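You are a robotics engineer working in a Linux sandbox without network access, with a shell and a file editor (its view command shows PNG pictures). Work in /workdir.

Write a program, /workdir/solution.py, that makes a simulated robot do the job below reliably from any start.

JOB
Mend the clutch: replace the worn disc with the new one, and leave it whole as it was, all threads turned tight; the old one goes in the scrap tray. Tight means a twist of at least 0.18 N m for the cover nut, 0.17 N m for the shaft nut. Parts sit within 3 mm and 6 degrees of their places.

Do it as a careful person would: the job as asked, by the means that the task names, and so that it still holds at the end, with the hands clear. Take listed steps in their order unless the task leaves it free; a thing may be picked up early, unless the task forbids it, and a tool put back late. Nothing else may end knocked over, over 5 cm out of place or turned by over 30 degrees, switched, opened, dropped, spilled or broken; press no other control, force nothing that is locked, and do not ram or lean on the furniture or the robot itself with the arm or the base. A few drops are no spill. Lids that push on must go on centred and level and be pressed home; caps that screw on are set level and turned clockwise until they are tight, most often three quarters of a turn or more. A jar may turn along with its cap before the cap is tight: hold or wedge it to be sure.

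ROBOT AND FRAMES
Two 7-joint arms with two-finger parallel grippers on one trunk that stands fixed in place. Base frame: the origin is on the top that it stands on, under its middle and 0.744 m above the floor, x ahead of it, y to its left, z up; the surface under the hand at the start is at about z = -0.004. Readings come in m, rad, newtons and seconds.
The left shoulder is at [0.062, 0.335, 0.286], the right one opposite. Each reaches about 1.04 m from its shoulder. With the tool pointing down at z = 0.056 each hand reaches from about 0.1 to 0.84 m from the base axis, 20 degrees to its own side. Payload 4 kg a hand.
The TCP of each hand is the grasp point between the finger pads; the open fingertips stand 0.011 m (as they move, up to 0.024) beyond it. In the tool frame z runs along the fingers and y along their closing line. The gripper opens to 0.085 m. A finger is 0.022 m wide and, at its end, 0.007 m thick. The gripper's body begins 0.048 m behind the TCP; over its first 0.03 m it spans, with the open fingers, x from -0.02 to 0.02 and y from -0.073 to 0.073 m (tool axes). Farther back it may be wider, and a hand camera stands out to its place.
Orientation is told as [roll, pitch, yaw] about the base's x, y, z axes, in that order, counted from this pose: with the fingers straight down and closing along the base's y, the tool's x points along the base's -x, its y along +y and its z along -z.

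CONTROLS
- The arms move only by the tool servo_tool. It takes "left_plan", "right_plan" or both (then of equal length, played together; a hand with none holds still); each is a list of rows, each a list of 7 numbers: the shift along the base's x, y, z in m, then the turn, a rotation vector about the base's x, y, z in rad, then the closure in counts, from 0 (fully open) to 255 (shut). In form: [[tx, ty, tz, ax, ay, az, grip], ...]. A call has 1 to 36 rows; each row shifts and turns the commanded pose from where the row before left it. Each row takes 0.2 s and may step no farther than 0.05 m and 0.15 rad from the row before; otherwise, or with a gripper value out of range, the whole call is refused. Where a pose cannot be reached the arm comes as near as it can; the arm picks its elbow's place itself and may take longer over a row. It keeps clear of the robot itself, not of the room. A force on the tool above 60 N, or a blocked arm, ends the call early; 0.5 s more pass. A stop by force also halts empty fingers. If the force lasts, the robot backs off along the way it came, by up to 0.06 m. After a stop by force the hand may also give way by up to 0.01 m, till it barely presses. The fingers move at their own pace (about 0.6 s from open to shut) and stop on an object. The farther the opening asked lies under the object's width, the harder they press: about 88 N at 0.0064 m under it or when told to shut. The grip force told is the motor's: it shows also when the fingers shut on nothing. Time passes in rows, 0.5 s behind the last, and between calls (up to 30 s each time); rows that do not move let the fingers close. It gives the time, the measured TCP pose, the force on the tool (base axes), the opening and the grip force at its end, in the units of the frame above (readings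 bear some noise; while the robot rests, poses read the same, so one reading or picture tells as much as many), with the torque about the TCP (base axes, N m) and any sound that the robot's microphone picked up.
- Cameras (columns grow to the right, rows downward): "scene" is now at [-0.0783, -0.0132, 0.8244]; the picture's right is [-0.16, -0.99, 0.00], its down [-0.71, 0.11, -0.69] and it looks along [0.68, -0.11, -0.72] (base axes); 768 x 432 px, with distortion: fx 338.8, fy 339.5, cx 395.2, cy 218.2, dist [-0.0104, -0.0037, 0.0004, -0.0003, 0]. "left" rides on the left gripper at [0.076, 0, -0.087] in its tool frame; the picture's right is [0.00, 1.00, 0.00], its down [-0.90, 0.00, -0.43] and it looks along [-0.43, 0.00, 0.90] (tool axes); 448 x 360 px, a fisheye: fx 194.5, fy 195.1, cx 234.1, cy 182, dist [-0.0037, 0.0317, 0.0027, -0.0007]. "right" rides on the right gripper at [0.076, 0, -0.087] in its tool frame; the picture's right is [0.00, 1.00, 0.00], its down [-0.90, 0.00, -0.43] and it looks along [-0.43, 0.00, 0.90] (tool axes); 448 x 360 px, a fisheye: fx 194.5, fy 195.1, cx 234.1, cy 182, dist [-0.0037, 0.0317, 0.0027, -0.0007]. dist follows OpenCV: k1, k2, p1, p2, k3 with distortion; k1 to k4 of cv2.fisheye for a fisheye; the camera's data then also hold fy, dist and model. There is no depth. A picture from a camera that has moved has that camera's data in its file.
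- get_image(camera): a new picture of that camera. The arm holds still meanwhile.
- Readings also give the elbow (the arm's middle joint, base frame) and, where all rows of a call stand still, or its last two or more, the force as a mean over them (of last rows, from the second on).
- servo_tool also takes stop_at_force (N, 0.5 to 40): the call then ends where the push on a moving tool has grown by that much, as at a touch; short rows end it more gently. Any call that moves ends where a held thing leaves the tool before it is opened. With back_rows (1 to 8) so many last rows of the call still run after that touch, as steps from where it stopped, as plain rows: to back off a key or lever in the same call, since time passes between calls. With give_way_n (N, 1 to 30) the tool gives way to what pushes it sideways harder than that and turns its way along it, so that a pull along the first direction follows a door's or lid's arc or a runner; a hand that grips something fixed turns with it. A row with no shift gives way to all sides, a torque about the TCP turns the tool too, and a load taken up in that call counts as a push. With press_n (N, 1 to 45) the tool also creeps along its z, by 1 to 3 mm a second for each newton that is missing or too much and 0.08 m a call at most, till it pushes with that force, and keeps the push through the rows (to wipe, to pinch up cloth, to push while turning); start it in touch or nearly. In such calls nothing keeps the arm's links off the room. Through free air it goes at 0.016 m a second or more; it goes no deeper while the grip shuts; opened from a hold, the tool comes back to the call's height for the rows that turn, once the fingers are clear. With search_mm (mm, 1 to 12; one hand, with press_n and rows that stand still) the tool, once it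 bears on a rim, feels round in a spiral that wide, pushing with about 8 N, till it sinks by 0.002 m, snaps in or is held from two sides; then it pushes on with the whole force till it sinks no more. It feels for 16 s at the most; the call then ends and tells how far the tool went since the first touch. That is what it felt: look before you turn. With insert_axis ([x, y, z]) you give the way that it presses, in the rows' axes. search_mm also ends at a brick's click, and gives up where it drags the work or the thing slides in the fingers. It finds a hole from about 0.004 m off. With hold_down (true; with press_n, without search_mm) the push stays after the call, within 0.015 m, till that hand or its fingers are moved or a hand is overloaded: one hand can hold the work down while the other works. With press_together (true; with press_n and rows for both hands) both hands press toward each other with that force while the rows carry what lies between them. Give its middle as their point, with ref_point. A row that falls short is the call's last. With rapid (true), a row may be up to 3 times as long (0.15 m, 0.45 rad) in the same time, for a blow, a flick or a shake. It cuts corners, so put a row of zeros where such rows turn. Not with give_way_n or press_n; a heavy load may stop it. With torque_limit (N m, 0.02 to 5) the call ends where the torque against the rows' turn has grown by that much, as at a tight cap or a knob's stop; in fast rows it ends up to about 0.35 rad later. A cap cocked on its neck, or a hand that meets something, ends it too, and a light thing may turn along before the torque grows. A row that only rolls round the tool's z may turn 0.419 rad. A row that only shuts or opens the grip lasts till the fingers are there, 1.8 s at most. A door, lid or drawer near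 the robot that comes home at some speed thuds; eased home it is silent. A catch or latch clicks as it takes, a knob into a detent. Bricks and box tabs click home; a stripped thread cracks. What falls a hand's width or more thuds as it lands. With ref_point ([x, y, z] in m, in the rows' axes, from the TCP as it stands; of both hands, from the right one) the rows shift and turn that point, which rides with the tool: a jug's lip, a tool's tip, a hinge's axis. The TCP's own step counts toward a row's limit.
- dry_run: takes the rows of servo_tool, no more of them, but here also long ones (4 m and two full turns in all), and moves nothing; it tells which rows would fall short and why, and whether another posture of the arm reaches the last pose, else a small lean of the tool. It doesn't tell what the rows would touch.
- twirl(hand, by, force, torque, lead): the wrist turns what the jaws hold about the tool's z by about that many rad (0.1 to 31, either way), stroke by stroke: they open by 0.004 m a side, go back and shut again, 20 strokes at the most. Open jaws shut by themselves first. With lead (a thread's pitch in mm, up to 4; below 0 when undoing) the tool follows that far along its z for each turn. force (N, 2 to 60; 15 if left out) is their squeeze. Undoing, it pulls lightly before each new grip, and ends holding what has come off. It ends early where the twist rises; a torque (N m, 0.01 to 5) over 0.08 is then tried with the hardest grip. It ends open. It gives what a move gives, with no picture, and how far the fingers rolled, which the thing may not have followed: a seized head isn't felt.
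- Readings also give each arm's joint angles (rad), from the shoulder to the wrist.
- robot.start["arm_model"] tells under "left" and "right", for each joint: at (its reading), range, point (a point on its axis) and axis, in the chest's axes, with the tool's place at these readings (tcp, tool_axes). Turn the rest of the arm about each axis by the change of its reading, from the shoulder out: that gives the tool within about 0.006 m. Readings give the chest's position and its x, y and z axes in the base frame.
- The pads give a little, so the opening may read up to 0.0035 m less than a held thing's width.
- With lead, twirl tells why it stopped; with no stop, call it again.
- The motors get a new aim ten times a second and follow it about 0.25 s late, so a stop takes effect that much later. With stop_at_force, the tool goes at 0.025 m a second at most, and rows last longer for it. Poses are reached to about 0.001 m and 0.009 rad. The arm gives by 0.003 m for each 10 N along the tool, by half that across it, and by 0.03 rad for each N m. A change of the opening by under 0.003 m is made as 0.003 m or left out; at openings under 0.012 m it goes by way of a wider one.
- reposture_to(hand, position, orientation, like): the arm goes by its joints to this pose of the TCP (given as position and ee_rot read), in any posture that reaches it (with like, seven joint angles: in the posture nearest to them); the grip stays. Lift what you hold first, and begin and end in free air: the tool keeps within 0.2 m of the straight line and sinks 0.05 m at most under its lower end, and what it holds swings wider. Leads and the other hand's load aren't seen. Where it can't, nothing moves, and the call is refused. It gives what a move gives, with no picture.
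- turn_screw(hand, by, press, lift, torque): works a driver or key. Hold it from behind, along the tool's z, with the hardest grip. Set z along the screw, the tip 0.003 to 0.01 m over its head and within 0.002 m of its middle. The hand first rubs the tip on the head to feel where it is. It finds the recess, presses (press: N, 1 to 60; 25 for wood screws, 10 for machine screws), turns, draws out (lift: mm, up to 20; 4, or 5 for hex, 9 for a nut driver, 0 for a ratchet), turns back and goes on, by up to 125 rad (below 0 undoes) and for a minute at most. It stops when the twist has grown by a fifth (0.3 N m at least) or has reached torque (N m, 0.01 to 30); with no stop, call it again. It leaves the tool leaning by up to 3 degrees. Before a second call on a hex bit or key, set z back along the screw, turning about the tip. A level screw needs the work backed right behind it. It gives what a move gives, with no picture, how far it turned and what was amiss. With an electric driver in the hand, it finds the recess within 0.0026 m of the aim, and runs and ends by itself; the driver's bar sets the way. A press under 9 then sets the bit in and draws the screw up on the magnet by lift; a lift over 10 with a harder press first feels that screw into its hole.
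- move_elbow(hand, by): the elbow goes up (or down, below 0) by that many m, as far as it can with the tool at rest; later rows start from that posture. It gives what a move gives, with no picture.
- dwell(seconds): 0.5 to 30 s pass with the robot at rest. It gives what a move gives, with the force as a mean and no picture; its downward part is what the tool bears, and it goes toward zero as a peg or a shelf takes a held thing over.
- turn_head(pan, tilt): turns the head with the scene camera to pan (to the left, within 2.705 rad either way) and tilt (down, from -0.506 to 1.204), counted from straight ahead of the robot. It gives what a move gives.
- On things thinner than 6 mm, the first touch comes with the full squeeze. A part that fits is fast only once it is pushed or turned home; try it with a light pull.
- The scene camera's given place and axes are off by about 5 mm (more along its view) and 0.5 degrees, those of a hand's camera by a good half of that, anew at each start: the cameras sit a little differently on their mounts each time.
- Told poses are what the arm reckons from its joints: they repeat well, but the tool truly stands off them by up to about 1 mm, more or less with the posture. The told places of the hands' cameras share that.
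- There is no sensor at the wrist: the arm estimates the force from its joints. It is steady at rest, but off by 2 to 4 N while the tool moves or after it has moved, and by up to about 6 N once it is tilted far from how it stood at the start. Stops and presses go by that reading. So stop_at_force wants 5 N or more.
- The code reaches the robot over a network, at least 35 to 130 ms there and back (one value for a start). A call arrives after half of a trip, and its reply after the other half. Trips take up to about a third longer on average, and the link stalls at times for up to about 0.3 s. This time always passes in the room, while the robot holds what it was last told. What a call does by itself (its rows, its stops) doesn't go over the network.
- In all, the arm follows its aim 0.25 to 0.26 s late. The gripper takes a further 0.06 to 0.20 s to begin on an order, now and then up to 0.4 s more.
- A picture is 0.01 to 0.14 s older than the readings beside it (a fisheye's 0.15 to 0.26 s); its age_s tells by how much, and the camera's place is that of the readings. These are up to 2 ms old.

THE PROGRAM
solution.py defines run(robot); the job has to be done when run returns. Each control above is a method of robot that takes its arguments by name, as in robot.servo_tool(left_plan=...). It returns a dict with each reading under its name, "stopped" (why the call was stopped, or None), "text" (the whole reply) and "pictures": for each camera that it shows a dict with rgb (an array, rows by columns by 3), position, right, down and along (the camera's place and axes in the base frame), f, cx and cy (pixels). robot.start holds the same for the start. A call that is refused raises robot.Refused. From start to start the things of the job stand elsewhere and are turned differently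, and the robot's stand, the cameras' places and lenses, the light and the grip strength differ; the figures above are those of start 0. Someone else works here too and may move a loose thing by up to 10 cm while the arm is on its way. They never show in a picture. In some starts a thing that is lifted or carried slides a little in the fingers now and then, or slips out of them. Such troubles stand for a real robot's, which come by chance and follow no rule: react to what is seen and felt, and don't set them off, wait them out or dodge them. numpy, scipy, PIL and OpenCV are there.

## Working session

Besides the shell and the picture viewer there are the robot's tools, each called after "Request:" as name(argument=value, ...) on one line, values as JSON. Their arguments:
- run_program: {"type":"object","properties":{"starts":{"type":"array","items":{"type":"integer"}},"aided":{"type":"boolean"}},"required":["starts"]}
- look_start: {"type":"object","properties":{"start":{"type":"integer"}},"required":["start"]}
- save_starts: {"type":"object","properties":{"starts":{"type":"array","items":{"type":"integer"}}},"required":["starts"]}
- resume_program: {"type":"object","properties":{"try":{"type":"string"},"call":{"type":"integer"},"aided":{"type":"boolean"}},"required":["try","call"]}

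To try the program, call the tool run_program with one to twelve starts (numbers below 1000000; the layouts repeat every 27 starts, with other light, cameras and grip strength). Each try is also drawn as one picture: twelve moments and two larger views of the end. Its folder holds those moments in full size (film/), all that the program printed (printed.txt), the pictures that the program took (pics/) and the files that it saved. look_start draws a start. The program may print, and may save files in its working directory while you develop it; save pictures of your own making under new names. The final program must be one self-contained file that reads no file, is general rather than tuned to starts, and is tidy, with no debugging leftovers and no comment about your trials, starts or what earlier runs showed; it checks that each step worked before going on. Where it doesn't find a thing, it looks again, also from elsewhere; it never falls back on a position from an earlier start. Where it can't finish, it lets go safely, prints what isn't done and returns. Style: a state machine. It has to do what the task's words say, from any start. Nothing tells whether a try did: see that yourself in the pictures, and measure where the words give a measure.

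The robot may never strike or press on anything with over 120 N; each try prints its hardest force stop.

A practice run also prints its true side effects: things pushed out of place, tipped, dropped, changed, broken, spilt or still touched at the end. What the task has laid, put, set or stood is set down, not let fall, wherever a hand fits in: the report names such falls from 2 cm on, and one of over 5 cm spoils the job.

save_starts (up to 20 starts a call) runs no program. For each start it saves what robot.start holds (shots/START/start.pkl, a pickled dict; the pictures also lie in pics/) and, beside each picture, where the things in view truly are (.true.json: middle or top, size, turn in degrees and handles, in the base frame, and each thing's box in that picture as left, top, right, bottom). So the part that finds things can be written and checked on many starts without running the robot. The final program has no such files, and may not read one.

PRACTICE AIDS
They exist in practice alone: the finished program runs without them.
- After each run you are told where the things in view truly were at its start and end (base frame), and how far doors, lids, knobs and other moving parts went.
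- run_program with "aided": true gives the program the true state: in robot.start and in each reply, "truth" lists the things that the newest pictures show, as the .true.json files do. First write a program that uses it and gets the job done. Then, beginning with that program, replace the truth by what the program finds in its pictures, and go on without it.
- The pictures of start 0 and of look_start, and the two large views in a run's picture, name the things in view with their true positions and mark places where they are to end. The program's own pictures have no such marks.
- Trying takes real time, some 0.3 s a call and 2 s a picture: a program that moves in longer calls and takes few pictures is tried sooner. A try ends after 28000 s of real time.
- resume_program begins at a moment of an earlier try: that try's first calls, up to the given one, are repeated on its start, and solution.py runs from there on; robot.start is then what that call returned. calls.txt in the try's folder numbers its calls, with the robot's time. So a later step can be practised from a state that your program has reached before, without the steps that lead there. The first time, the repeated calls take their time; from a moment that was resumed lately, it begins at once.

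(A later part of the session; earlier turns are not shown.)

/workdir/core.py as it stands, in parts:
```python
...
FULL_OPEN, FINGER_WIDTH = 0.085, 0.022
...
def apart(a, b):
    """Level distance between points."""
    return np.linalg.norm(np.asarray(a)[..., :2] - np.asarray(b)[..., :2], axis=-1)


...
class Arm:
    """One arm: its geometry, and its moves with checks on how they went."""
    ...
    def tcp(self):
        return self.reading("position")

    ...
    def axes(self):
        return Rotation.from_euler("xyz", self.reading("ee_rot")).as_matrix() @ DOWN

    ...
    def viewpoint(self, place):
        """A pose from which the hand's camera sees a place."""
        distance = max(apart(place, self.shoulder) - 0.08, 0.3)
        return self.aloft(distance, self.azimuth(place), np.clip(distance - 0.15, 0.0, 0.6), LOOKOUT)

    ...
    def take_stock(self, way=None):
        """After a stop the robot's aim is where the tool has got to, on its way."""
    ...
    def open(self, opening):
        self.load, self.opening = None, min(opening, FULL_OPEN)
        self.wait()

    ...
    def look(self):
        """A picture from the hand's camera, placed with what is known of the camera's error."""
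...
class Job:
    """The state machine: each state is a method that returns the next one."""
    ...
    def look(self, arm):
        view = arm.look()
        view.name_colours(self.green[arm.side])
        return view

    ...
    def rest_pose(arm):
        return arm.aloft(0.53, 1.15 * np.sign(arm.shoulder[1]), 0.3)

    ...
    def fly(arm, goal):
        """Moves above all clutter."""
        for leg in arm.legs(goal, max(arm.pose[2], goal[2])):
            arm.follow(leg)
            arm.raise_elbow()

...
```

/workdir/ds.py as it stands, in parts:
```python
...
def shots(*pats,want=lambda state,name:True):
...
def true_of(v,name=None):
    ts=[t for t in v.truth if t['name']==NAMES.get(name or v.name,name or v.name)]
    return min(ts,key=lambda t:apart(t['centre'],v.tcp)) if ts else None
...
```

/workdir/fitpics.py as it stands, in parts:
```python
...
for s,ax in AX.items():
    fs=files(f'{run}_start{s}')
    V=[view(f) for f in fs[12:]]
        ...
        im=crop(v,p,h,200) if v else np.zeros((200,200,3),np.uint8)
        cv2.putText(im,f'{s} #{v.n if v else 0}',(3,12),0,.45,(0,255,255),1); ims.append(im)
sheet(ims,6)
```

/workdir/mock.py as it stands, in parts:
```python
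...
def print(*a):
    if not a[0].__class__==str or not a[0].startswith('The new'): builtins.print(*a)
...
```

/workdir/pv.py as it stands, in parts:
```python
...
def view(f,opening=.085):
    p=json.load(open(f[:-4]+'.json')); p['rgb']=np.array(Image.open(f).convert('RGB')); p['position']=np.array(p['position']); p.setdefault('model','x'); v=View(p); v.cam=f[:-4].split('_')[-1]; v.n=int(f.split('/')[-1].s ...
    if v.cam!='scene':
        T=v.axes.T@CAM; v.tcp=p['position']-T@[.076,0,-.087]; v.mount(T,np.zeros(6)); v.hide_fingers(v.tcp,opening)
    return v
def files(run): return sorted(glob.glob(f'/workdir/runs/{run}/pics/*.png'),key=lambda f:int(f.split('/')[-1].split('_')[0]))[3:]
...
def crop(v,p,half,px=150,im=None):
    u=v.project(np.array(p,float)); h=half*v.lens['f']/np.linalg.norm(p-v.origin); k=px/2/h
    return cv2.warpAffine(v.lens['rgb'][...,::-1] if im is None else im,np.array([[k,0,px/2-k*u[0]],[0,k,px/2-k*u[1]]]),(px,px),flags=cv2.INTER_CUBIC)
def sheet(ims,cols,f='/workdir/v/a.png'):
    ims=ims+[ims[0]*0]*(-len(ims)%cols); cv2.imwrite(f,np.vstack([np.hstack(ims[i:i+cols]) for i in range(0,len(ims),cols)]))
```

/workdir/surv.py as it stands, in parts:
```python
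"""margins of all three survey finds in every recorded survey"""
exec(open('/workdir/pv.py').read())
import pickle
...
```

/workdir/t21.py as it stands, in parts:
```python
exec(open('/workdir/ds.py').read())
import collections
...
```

View /workdir/runs/056_start411/film.png

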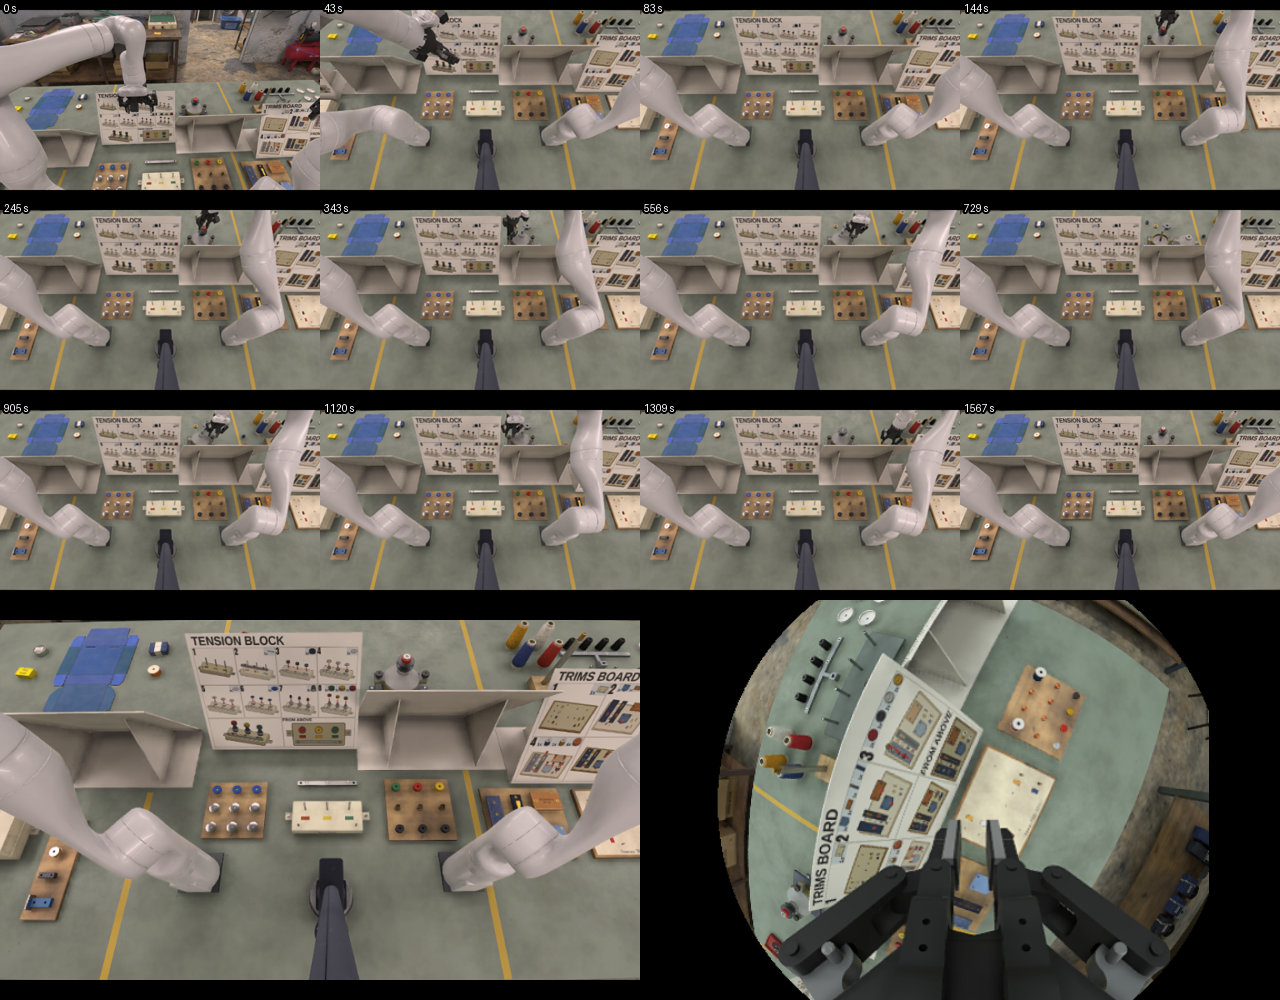

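```bash
cd /workdir && cat > fitpics2.py <<'E'
"""for each start: last picture with the spring on the shaft, last picture over the clutch, last near picture of the tray"""
exec(open('/workdir/pv.py').read())
run=sys.argv[1]; AX=eval(sys.argv[2]); ims=[]
for s,a in AX.items():
    V=[v for v in (view(f) for f in files(f'{run}_start{s}')[12:]) if v.cam!='scene']
    p=np.array(a[:3],float); tray=np.array([a[3],a[4],a[2]-.06]); best=None
    for v in V:
        c=crop(v,p,0.02,40); b,g,r=[c[...,i].astype(int) for i in range(3)]
        if ((b>r+35)&(b>g+15)).mean()>0.03 and (p-v.origin)@v.axes[2]>0: best=v
    last=[v for v in V if apart(v.tcp,p)<0.03][-1]
    tr=[v for v in V if apart(v.tcp,tray)<0.06][-1]
    for v,q,h in ((best,p,0.08),(last,p,0.2),(tr,tray,.11)):
        im=crop(v,q,h,150) if v else np.zeros((150,150,3),np.uint8)
        cv2.putText(im,f'{s} #{v.n if v else 0}',(3,12),0,.45,(0,255,255),1); ims.append(im)
sheet(ims,9)
E
python3 fitpics2.py 056 "{400:(.665,-.284,.067,.788,.081),401:(.666,-.255,.069,.802,.006),402:(.686,-.329,.068,.743,.169),403:(.262,.259,.072,.175,.076),404:(.686,-.308,.065,.835,.149),405:(.646,-.316,.064,.769,.137),406:(.703,-.328,.06,.827,-.071),407:(.658,-.284,.062,.781,.068),408:(.676,-.276,.063,.79,-.079),409:(.674,-.267,.068,.857,-.043),410:(.677,-.226,.061,.902,-.091),411:(.677,-.23,.062,.849,.277)}"
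```

```text
(no output)
```

View /workdir/v/a.png

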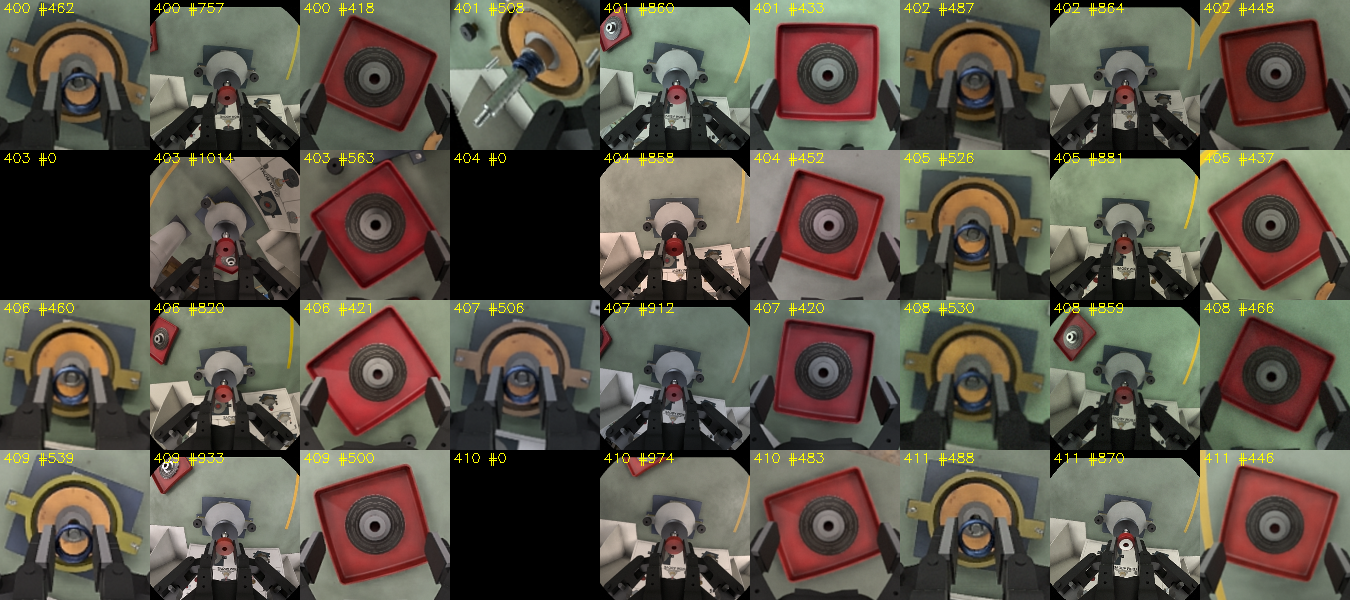

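```bash
cd /workdir && sed -i 's/(b>r+35)&(b>g+15)).mean()>0.03/(b>r+18)\&(b>g+12)).mean()>0.03/' fitpics2.py && python3 fitpics2.py 056 "{403:(.262,.259,.072,.175,.076),404:(.686,-.308,.065,.835,.149),410:(.677,-.226,.061,.902,-.091)}"; tail -2 runs/056_start411/calls.txt
cat core.py > solution.py; cat >> solution.py <<'E'


def run(robot):
    arm = Arm(robot, "right")
    arm.take_stock(Job.rest_pose(arm)[None])
    arm.open(FULL_OPEN)
    Job.fly(arm, arm.viewpoint(np.array([0.76, 0.0, 0.0])))
    arm.look()
E
```

```text
894 1562.7 s servo_tool
895 1567.3 s servo_tool
```

View /workdir/v/a.png

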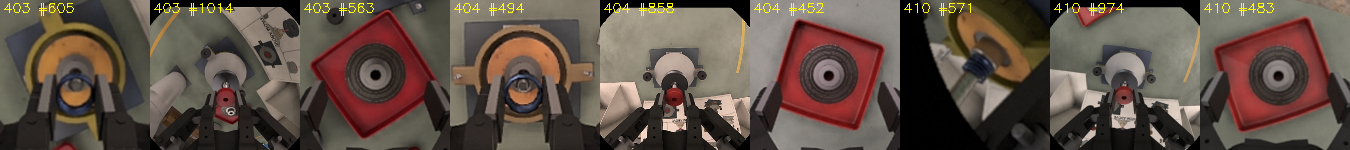

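Request:
resume_program(try="056_start411", call=895)

```text
start 411: the program ran to its end; ended at 1577 s after 5 calls; force stops 0; side effects: none; picture: runs/057_start411/film.png
truly, at the start (base frame, m): clutch cover middle [0.677, -0.23, 0.062], turned 90.0 degrees; belt pulley middle [0.677, -0.23, 0.105], turned 90.0 degrees; cover nut middle [0.677, -0.304, 0.056], turned -80.0 degrees; cover nut middle [0.677, -0.156, 0.056], turned 97.0 degrees; shaft nut middle [0.677, -0.23, 0.122], turned 157.0 degrees; scrap tray top [0.849, 0.277, -0.001], turned 70.0 degrees; leaflet middle [0.536, 0.14, 0.133], turned -90.0 degrees; leaflet middle [0.416, -0.74, 0.133], turned -90.0 degrees; eyelet bar middle [0.317, 0.01, 0.004], turned -90.0 degrees; felt washer middle [0.293, 0.209, 0.012], turned -90.0 degrees; waistband patch middle [0.253, -0.599, 0.013], turned -90.0 degrees; tension disc middle [0.237, 0.209, 0.012], turned -90.0 degrees; zip sample middle [0.197, -0.516, 0.015], turned -90.0 degrees; pocket sample middle [0.15, -0.599, 0.013], turned -90.0 degrees; felt washer middle [0.293, 0.265, 0.012], turned -90.0 degrees; sample rest middle [0.197, -0.535, 0.003], turned -90.0 degrees
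truly, at the end (base frame, m):
```

```bash
cd /workdir && cp solution_056.py solution.py && cmp solution.py core.py && echo restored
```

```text
restored
```

```bash
cd /workdir && ls runs/057_start411/pics | tail -4; python3 - <<'E'
exec(open('/workdir/pv.py').read())
import glob
v=view(sorted(glob.glob('runs/057_start411/pics/*right.png'))[-1])
a=cv2.resize(cv2.imread(sorted(glob.glob('runs/057_start411/pics/*right.png'))[-1]),(400,400))
sheet([a,crop(v,np.array([.677,-.23,.07]),.12,400),crop(v,np.array([.849,.277,0]),.12,400)],3)
E
```

```text
962_right.json
962_right.png
```

View /workdir/v/a.png

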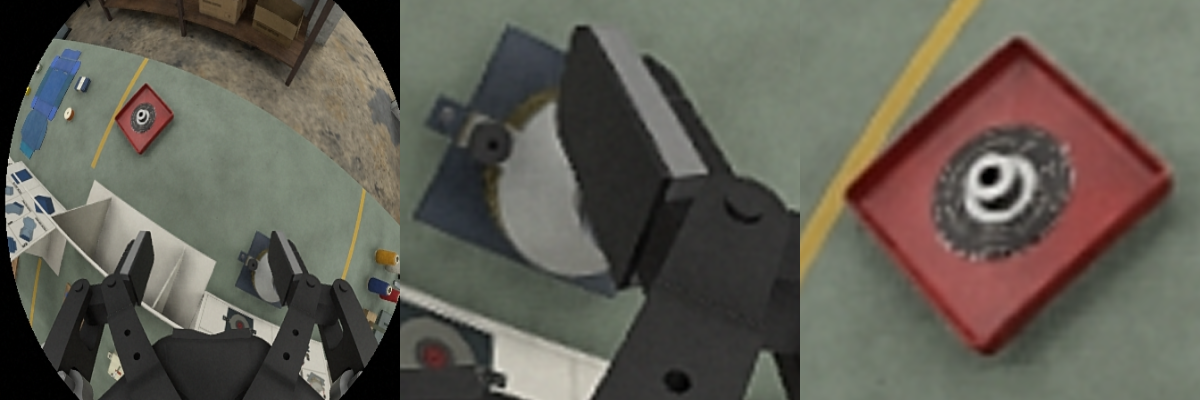

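```bash
cd /workdir && python3 - <<'E'
import cv2, numpy as np
ims=[cv2.imread('runs/056_start411/film/'+f) for f in ('02_83s.png','11_1567s.png')]
h,w=ims[0].shape[:2]; x,y=int(402/640*w),int(50/360*h); r=int(w*.055)
cv2.imwrite('v/a.png',np.hstack([cv2.resize(i[y-r*2//3:y+r*2//3,x-r:x+r],(540,360),interpolation=cv2.INTER_CUBIC) for i in ims]))
E
```

```text
(no output)
```

View /workdir/v/a.png

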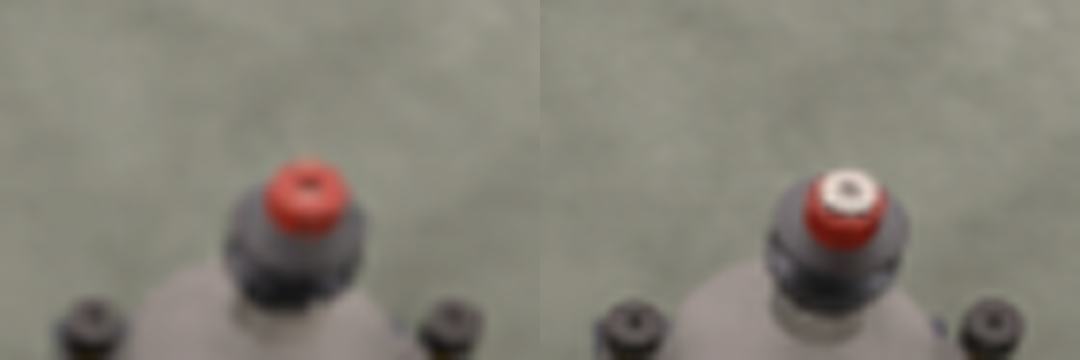

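```bash
cd /workdir; python3 - <<'E'
exec(open('/workdir/pv.py').read())
V=[view(f) for f in files('056_start411')[-8:]]
ims=[]
for v in V:
    z=0.01 if v.tcp[2]<.12 else v.tcp[2]-.01
    if v.tcp[2]>.3: continue
    im=crop(v,np.array([*v.tcp[:2],z]),.035,220); cv2.putText(im,f'#{v.n} {v.tcp.round(2)}',(3,12),0,.4,(0,255,255),1); ims.append(im)
sheet(ims,6)
E
grep -n -i "sheen" src/*.py; sed -n '1,110p' src/b_vision.py; grep -n -A14 "^def shows_sleeve\|^def lies_flat" src/b_vision.py
```

```text
src/b_vision.py:58:        sheen = 0.12 * np.clip(light, 0.0, 0.55) * (abs(a - b) < 0.06)      # the bench is paler where it shines
src/b_vision.py:59:        bench = (a + b < 0.08 + 0.6 * sheen) & (a + b > -0.3) & (abs(a - b) < 0.14) & (light > -1.5) & (light < 1.0)
src/b_vision.py:63:                 "surely bench": bench & (cv2.GaussianBlur((a + b - 0.035 - sheen) * bench, (0, 0), 3) < 0),

# ---------------------------------------------------------------------------------- pictures

BENCH_GRID = level_grid([0.5, 0.0, 0.0], 0.5, 0.8, 0.01)


class View:
    """One picture with its camera, and its colours told relative to the bench's green."""

    def __init__(self, picture):
        self.lens = picture
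        self.mount(np.eye(3), np.zeros(6))
        rgb = picture["rgb"].astype(np.float32)
        self.sharp = np.log(cv2.GaussianBlur(rgb, (0, 0), 0.6) + 12)
        red, green, blue = np.moveaxis(np.log(cv2.GaussianBlur(rgb, (0, 0), 1.2) + 2), -1, 0)
        self.tone = np.dstack([red - green, blue - green, (red + green + blue) / 3])
        self.seen = np.ones(rgb.shape[:2], np.uint8)
        self.masks = {}

    def mount(self, tool, error):
        """Places the camera where it is told to be, but for a shift and a turn in the tool's axes."""
        told = np.array([self.lens["right"], self.lens["down"], self.lens["along"]], float)
        self.tool = tool
        self.origin = self.lens["position"] + tool @ error[:3]
        self.axes = told @ Rotation.from_rotvec(tool @ error[3:]).as_matrix().T

    def project(self, points):
        x, y, z = np.moveaxis((points - self.origin) @ self.axes.T, -1, 0)
        lens, k = self.lens, self.lens["dist"]
        if lens["model"] == "fisheye":
            r = np.maximum(np.hypot(x, y), 1e-9)
            angle = np.minimum(np.arctan2(r, z), 1.6)
            gain = angle * np.polyval([*k[::-1], 1], angle ** 2) / r
        else:
            z = np.maximum(z, 0.5 * np.hypot(x, y) + 1e-9)
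            gain = np.polyval([k[4], k[1], k[0], 1], (x * x + y * y) / (z * z)) / z
        return np.stack([lens["cx"] + lens["f"] * x * gain, lens["cy"] + lens["fy"] * y * gain], -1)

    def sample(self, image, points):
        """The image's values where the points appear; zero outside of it."""
        pixels = self.project(points).astype(np.float32).reshape(-1, points.shape[-2], 2)
        values = cv2.remap(image, pixels, None, cv2.INTER_LINEAR)
        return values.reshape(points.shape[:-1] + image.shape[2:])

    def hide_fingers(self, tcp, opening):
        """Leaves out what the camera's own gripper covers."""
        for side in (-1, 1):
            outline = [(opening / 2, finger_tip(opening)), (opening / 2 + 0.011, finger_tip(opening)),
                       (opening / 2 + 0.022, -0.015), (0.07, -0.055), (0.0, -0.055)]
            corners = [(x, side * y, z) for x in (-0.014, 0.016) for y, z in outline]
            pixels = self.project(tcp + np.array(corners) @ self.tool.T).astype(np.int32)
            cv2.fillConvexPoly(self.seen, cv2.convexHull(pixels), 0)

    def name_colours(self, green):
        """Sorts the pixels by colour, given the tone that the bench has in this camera."""
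        a, b, light = np.moveaxis(self.tone - green, -1, 0)
        lit = (self.tone[..., 2] > 2.6) & (self.seen > 0)
        sheen = 0.12 * np.clip(light, 0.0, 0.55) * (abs(a - b) < 0.06)      # the bench is paler where it shines
        bench = (a + b < 0.08 + 0.6 * sheen) & (a + b > -0.3) & (abs(a - b) < 0.14) & (light > -1.5) & (light < 1.0)
        strength, hue = np.hypot(a - 0.09, b - 0.1), np.degrees(np.arctan2(b - 0.1, a - 0.09))
        amber = (strength > 0.2) & (hue > -105) & (hue < -32) & ~bench
        masks = {"bench": bench,
                 "surely bench": bench & (cv2.GaussianBlur((a + b - 0.035 - sheen) * bench, (0, 0), 3) < 0),
                 "red": (strength > 0.3) & (hue > -32) & (hue < 35),
                 "amber": amber,
                 "yellow": amber & (hue < -55) & (light > -0.55),
                 "blue": (strength > 0.22) & (hue > 70) & (hue < 170),
                 "grey": (strength < 0.35) & ~bench,
                 "black": (strength < 0.35) & ~bench & (light < -0.3),
                 "black or brass": ((strength < 0.35) & ~bench | amber) & (light < -0.3)}
        self.masks = {name: (mask & lit).astype(np.float32) for name, mask in masks.items()}

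    def share(self, colour, middle, half_side):
        """How much of a small level square has a colour."""
        return self.sample(self.masks[colour], level_grid(middle, half_side, half_side, 0.001)).mean()

    def bare_bench(self, tape):
        """The pixels that show the bench or the tape on it."""
        taped = np.zeros_like(self.seen)
        for point, pixel in zip(tape, self.project(tape).round().astype(int).tolist()):
            cv2.circle(taped, pixel, int(0.012 * self.lens["f"] / np.linalg.norm(point - self.origin)) + 4, 1, -1)
        taped &= cv2.dilate(self.masks["amber"], np.ones((5, 5))) > 0
        return taped | (self.masks["surely bench"] > 0)

    def edge_strength(self, centres, circles):
        """How well circles (radius, height) around each centre lie on edges of the picture."""
        outward = unit(np.linspace(0, 2 * np.pi, 36, endpoint=False))
        pixel = np.linalg.norm(centres.reshape(-1, 3)[0] - self.origin) / self.lens["f"]
        total = 0.0
        for radius, height in circles:
            inner, outer = (self.sample(self.sharp, centres[..., None, :] + height * UP + r * outward)
                            for r in (radius - 0.8 * pixel, radius + 0.8 * pixel))
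            step = np.linalg.norm(outer - inner, axis=-1)
            total = total + (step / (step + 0.5)).mean(-1)
        return total / len(circles)

    def fit_circles(self, guess, circles, reach):
        """The centre within reach of guess, and as high, where the circles fit best."""
        for half, step in ((reach, 0.0008), (0.001, 0.0001)):
            centres = level_grid(guess, half, half, step).reshape(-1, 3)
            guess = centres[self.edge_strength(centres, circles).argmax()]
        return guess


def bench_tone(views):
    """The tone of the bench in one camera: the greenest of the colours that cover much of it."""
    tones = np.concatenate([view.sample(view.tone, BENCH_GRID).reshape(-1, 3) for view in views])
    tones = tones[tones[:, 2] > 3.4]
    counts, edges, _ = np.histogram2d(*tones[:, :2].T, bins=60, range=[(-0.6, 0.3)] * 2)
    counts = ndimage.gaussian_filter(counts, 1)
186:def lies_flat(view, place, part):
187-    """Whether a small part at place lies on a face: one sees through a thin ring, and others look round."""
188-    if part.bore > 0.7 * part.radius:
189-        return view.share(part.colour, place + 0.5 * part.height * UP, 0.003) < 0.5
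190-    return view.edge_strength(place[None], part.circles)[0] > 0.43
191-
192-
193:def shows_sleeve(view, place, nut):
194-    """Whether the brass sleeve of the cover nut at place points up."""
195-    return view.share("amber", place + 0.8 * nut.height * UP, 0.006) > 0.25
196-
197-
198-def roundness(view, place, disc):
199-    """The share of directions in which a thing near place shows the disc's hub, flange and rim."""
200-    centres = level_grid(place + SKIRT * UP, 0.02, 0.02, 0.002).reshape(-1, 1, 3)
201-    rim = disc.radius * unit(np.linspace(0, 2 * np.pi, 36, endpoint=False))
202-    hub, flange, beyond = (view.sample(view.masks[disc.colour], centres + share * rim) for share in (0.3, 0.9, 1.15))
203-    return ((1 - hub) * flange * (1 - beyond)).mean(1).max()
204-
205-
206-def find_disc(views, disc, grid):
207-    """The roundest of the things that have the disc's size and colour: (place, score)."""
```

View /workdir/v/a.png

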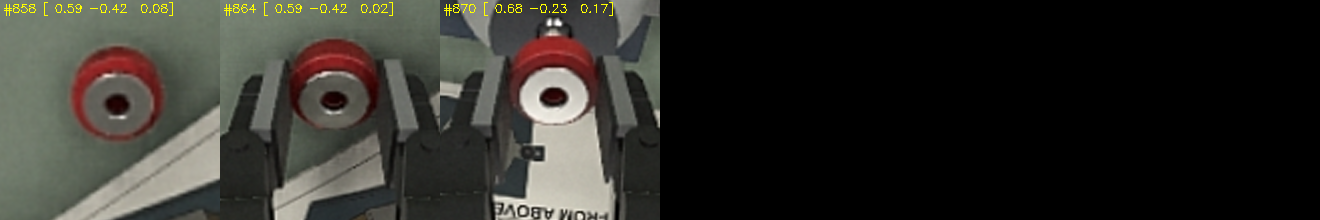

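```bash
cd /workdir; cat pv.py | head -40; cat ds.py; cat drops.py | head -30; ls dev; ls runs | sed 's/_start.*//' | uniq -c | awk '{printf "%s:%s ",$2,$1}'
```

```text
"""views from a run's pics folder (final builds have no rec.pkl)"""
import json,glob,sys,re
from PIL import Image
exec(open('/workdir/core.py').read())
CAM=np.array([[0,1,0],[-.903,0,-.43],[-.43,0,.903]])
def view(f,opening=.085):
    p=json.load(open(f[:-4]+'.json')); p['rgb']=np.array(Image.open(f).convert('RGB')); p['position']=np.array(p['position']); p.setdefault('model','x'); v=View(p); v.cam=f[:-4].split('_')[-1]; v.n=int(f.split('/')[-1].split('_')[0])
    if v.cam!='scene':
        T=v.axes.T@CAM; v.tcp=p['position']-T@[.076,0,-.087]; v.mount(T,np.zeros(6)); v.hide_fingers(v.tcp,opening)
    return v
def files(run): return sorted(glob.glob(f'/workdir/runs/{run}/pics/*.png'),key=lambda f:int(f.split('/')[-1].split('_')[0]))[3:]
def survey(run):
    V=[view(f) for f in files(run)[:12]]; green={c:bench_tone([w for w in V if w.cam==c]) for c in('scene','left','right')}
    for v in V: v.name_colours(green[v.cam])
    found=[match_rings(V,r,level_grid([.5,0,0],.6,.85,.005)) for r in(CLUTCH_RINGS,NEW_DISC.scaled(.96).rings,TRAY_RINGS)]
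    ax,d,t=(p for p,_ in found)
    return V,green,found,Room(V,[(ax,.11),(d,.065),(t,.11)])
def drawroom(R,marks=(),k=4):
    im=np.dstack([255-np.clip(R.top*800,0,255)]*3).astype(np.uint8); im[(R.bare>0)&(R.top==0)]=(170,220,170); im[(R.bare>.045)]=(120,200,120)
    im=cv2.resize(im[::-1,::-1],None,fx=k,fy=k,interpolation=0); px=lambda p:(int((.95-p[1])*100*k+k/2),int((1.15-p[0])*100*k+k/2))
    for p,r,c in marks: cv2.circle(im,px(p),int(r*100*k),c,1 if r>.008 else -1)
    return im
def crop(v,p,half,px=150,im=None):
    u=v.project(np.array(p,float)); h=half*v.lens['f']/np.linalg.norm(p-v.origin); k=px/2/h
    return cv2.warpAffine(v.lens['rgb'][...,::-1] if im is None else im,np.array([[k,0,px/2-k*u[0]],[0,k,px/2-k*u[1]]]),(px,px),flags=cv2.INTER_CUBIC)
def sheet(ims,cols,f='/workdir/v/a.png'):
    ims=ims+[ims[0]*0]*(-len(ims)%cols); cv2.imwrite(f,np.vstack([np.hstack(ims[i:i+cols]) for i in range(0,len(ims),cols)]))
"""views with truth from recorded runs"""
import pickle,glob,re,sys,os
exec(open('/workdir/core.py').read())
NAMES={'pulley':'belt pulley','spacer':'spacer collar','cover':'clutch cover','spring':'clutch spring'}
def shots(*pats,want=lambda state,name:True):
    for f in sorted(sum([glob.glob(f'/workdir/runs/{a}/rec.pkl' if '_' in a else f'/workdir/runs/{a}_*/rec.pkl') for a in pats],[])):
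        st,rec=pickle.load(open(f,'rb')); log=open(f[:-7]+'log.txt').read()
        states=[(int(m[3]),m[1],m[2]) for m in re.finditer(r'^== (\w+) (.*) t=\d+ call (\d+)',log,re.M)]
        sizes=re.findall(r'size ([\d.]+) \[(.*?)\] \[(.*?)\]',log)
        green={}; pend=[]; last=st; worker=None; n0=0
        if sizes: size=float(sizes[-1][0]); axis,err=(np.array(x.split(),float)/1000 for x in sizes[-1][1:])
        elif os.path.exists(f[:-7]+'states.pkl') and states:
            SS=pickle.load(open(f[:-7]+'states.pkl','rb')); n0=states[0][0]
            if n0 not in SS: continue
            d,arms,_,_,_,w,_,_=pickle.loads(SS[n0]); size,axis,green,worker,err=d['size'],d['axis'],d['green'],arms[w]['side'],arms[w]['camera_error']
        else: continue
        for i,(n,k,o) in enumerate(rec,n0):
            if n!='get_image': last=o; continue
            c=k['camera']; _,S,name=[s for s in states if s[0]<=i][-1]
            if S=='measure': worker=c
            if S!='survey' and not want(S,name): continue
            p=dict(o['pictures'][c]); p['rgb']=cv2.imdecode(p['rgb'],1); v=View(p); v.cam=c
            if c!='scene':
                v.tcp=np.array(last[c+'_position']); v.opening=last[c+'_opening']; v.mount(Rotation.from_euler('xyz',last[c+'_ee_rot']).as_matrix()@DOWN,err if c==worker else np.zeros(6)); v.hide_fingers(v.tcp,v.opening)
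            v.run=f.split('/')[-2]; v.call=i+1; v.state=S; v.name=name; v.size=size; v.axis=axis; v.truth=[t for t in o.get('truth',[]) if 'centre' in t]
            if S=='survey': pend.append(v); continue
            if not green:
                green={c:bench_tone([w for w in pend if w.cam==c]) for c in('scene','left','right')}
                for w in pend:
                    if want('survey',''): w.name_colours(green[w.cam]); yield w
            v.green=green[c]; v.name_colours(green[c]); yield v
def true_of(v,name=None):
    ts=[t for t in v.truth if t['name']==NAMES.get(name or v.name,name or v.name)]
    return min(ts,key=lambda t:apart(t['centre'],v.tcp)) if ts else None
def crop(v,p,half,px=150,im=None):
    u=v.project(np.array(p,float)); h=half*v.lens['f']/np.linalg.norm(p-v.origin); k=px/2/h
    return cv2.warpAffine(v.lens['rgb'][...,::-1] if im is None else im,np.array([[k,0,px/2-k*u[0]],[0,k,px/2-k*u[1]]]),(px,px),flags=cv2.INTER_CUBIC)
def sheet(ims,cols,f='/workdir/v/a.png'):
    ims=ims+[ims[0]*0]*(-len(ims)%cols); cv2.imwrite(f,np.vstack([np.hstack(ims[i:i+cols]) for i in range(0,len(ims),cols)]))
import re,sys,glob
for f in sorted(sum([glob.glob(f'runs/{a}*/log.txt') for a in sys.argv[1:]],[])):
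    L=open(f).read().split('\n'); print(f, re.findall(r'size \S+ (\[.*?\])','\n'.join(L))[-1:])
    for i,l in enumerate(L):
        if 'slipped out' not in l: continue
        pos=re.findall(r'> \[(.*?)\]',L[i-1]); T=''; fails=[]; end='?'; views=0
        for m in L[i+1:]:
            t=re.search(r'T(\[.*?\]) y\S+ (t\S+)',m)
            if 'seen_in_hand' in m: end='OK'; break
            if 'give_up' in m: end='LOST'; break
            if t and views<3: T=t[1]+t[2]
            if ' pic ' in m: views+=1
            if m.startswith('!!'): fails.append(m.split(': ')[1][:22])
        T=T or ''.join(re.findall(r'T(\[.*?\]) y\S+ (t\S+)',L[i-1])[0]) if 'T[' in L[i-1] or T else ''
        print(' ',L[i-1].split()[0],l[3:].split(':')[0],'' if 'DROP' in L[i-2] else 'REAL',[int(float(x)) for x in pos[0].split()],'->',T,end,'v%d'%views,fails or '')
base.py
data.py
e1.py
e2.py
e3.py
e4.py
e5.py
e6.py
exp1.py
exp2.py
exp3.py
exp4.py
exp5.py
exp6.py
geo.py
hook.py
one.py
refit.py
s1.py
002:1 004:1 005:1 006:1 007:1 008:1 009:3 010:12 011:12 012:4 013:3 014:3 015:3 016:6 017:12 018:1 019:1 020:12 021:1 022:1 023:8 024:6 025:1 026:1 027:1 028:1 029:1 030:1 031:12 032:10 033:1 034:1 035:12 036:2 037:4 038:1 039:4 040:2 041:12 042:1 043:12 044:9 045:12 046:12 047:3 048:1 049:1 050:1 051:1 052:1 053:1 054:12 055:1 056:12 057:1 
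```

```bash
cd /workdir && cat > faces.py <<'E'
import warnings; warnings.simplefilter('ignore')
exec(open('/workdir/ds.py').read())
G={}
for v in shots('020','022','023','024','025','026','027','028','029','030','032','033','034',want=lambda S,n:S=='pick_up'):
    t=true_of(v)
    if not t or v.opening<.08 or apart(t['centre'],v.tcp)>.05: continue
    k=(v.name,'up' if t['tilt']<25 else 'DOWN' if t['tilt']>135 else 'side')
    im=crop(v,np.array(t['centre']),max(t['size'][:2])*.8,150); cv2.putText(im,f"{k[0]} {t['tilt']}",(2,11),0,.4,(0,255,255),1); G.setdefault(k,[]).append(im)
print({k:len(x) for k,x in G.items()})
ims=[]
for n in ('shaft nut','pulley','spacer','spring','new disc','worn disc'):
    z=[np.zeros((150,150,3),np.uint8)]*4
    ims+=(G.get((n,'up'),[])+z)[:1]+(G.get((n,'DOWN'),[])+z)[:3]
sheet(ims,8)
E
time python3 faces.py
```

```text
{('new disc', 'up'): 39, ('spring', 'up'): 29, ('cover', 'up'): 23, ('cover nut', 'up'): 51, ('spacer', 'up'): 27, ('pulley', 'up'): 25, ('shaft nut', 'up'): 35, ('worn disc', 'up'): 12, ('spacer', 'DOWN'): 4, ('spring', 'DOWN'): 5, ('shaft nut', 'DOWN'): 2, ('cover nut', 'DOWN'): 5, ('spring', 'side'): 7, ('cover nut', 'side'): 8, ('spacer', 'side'): 2, ('cover', 'DOWN'): 8}
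real	0m24.196s
user	0m15.494s
sys	0m0.670s
```

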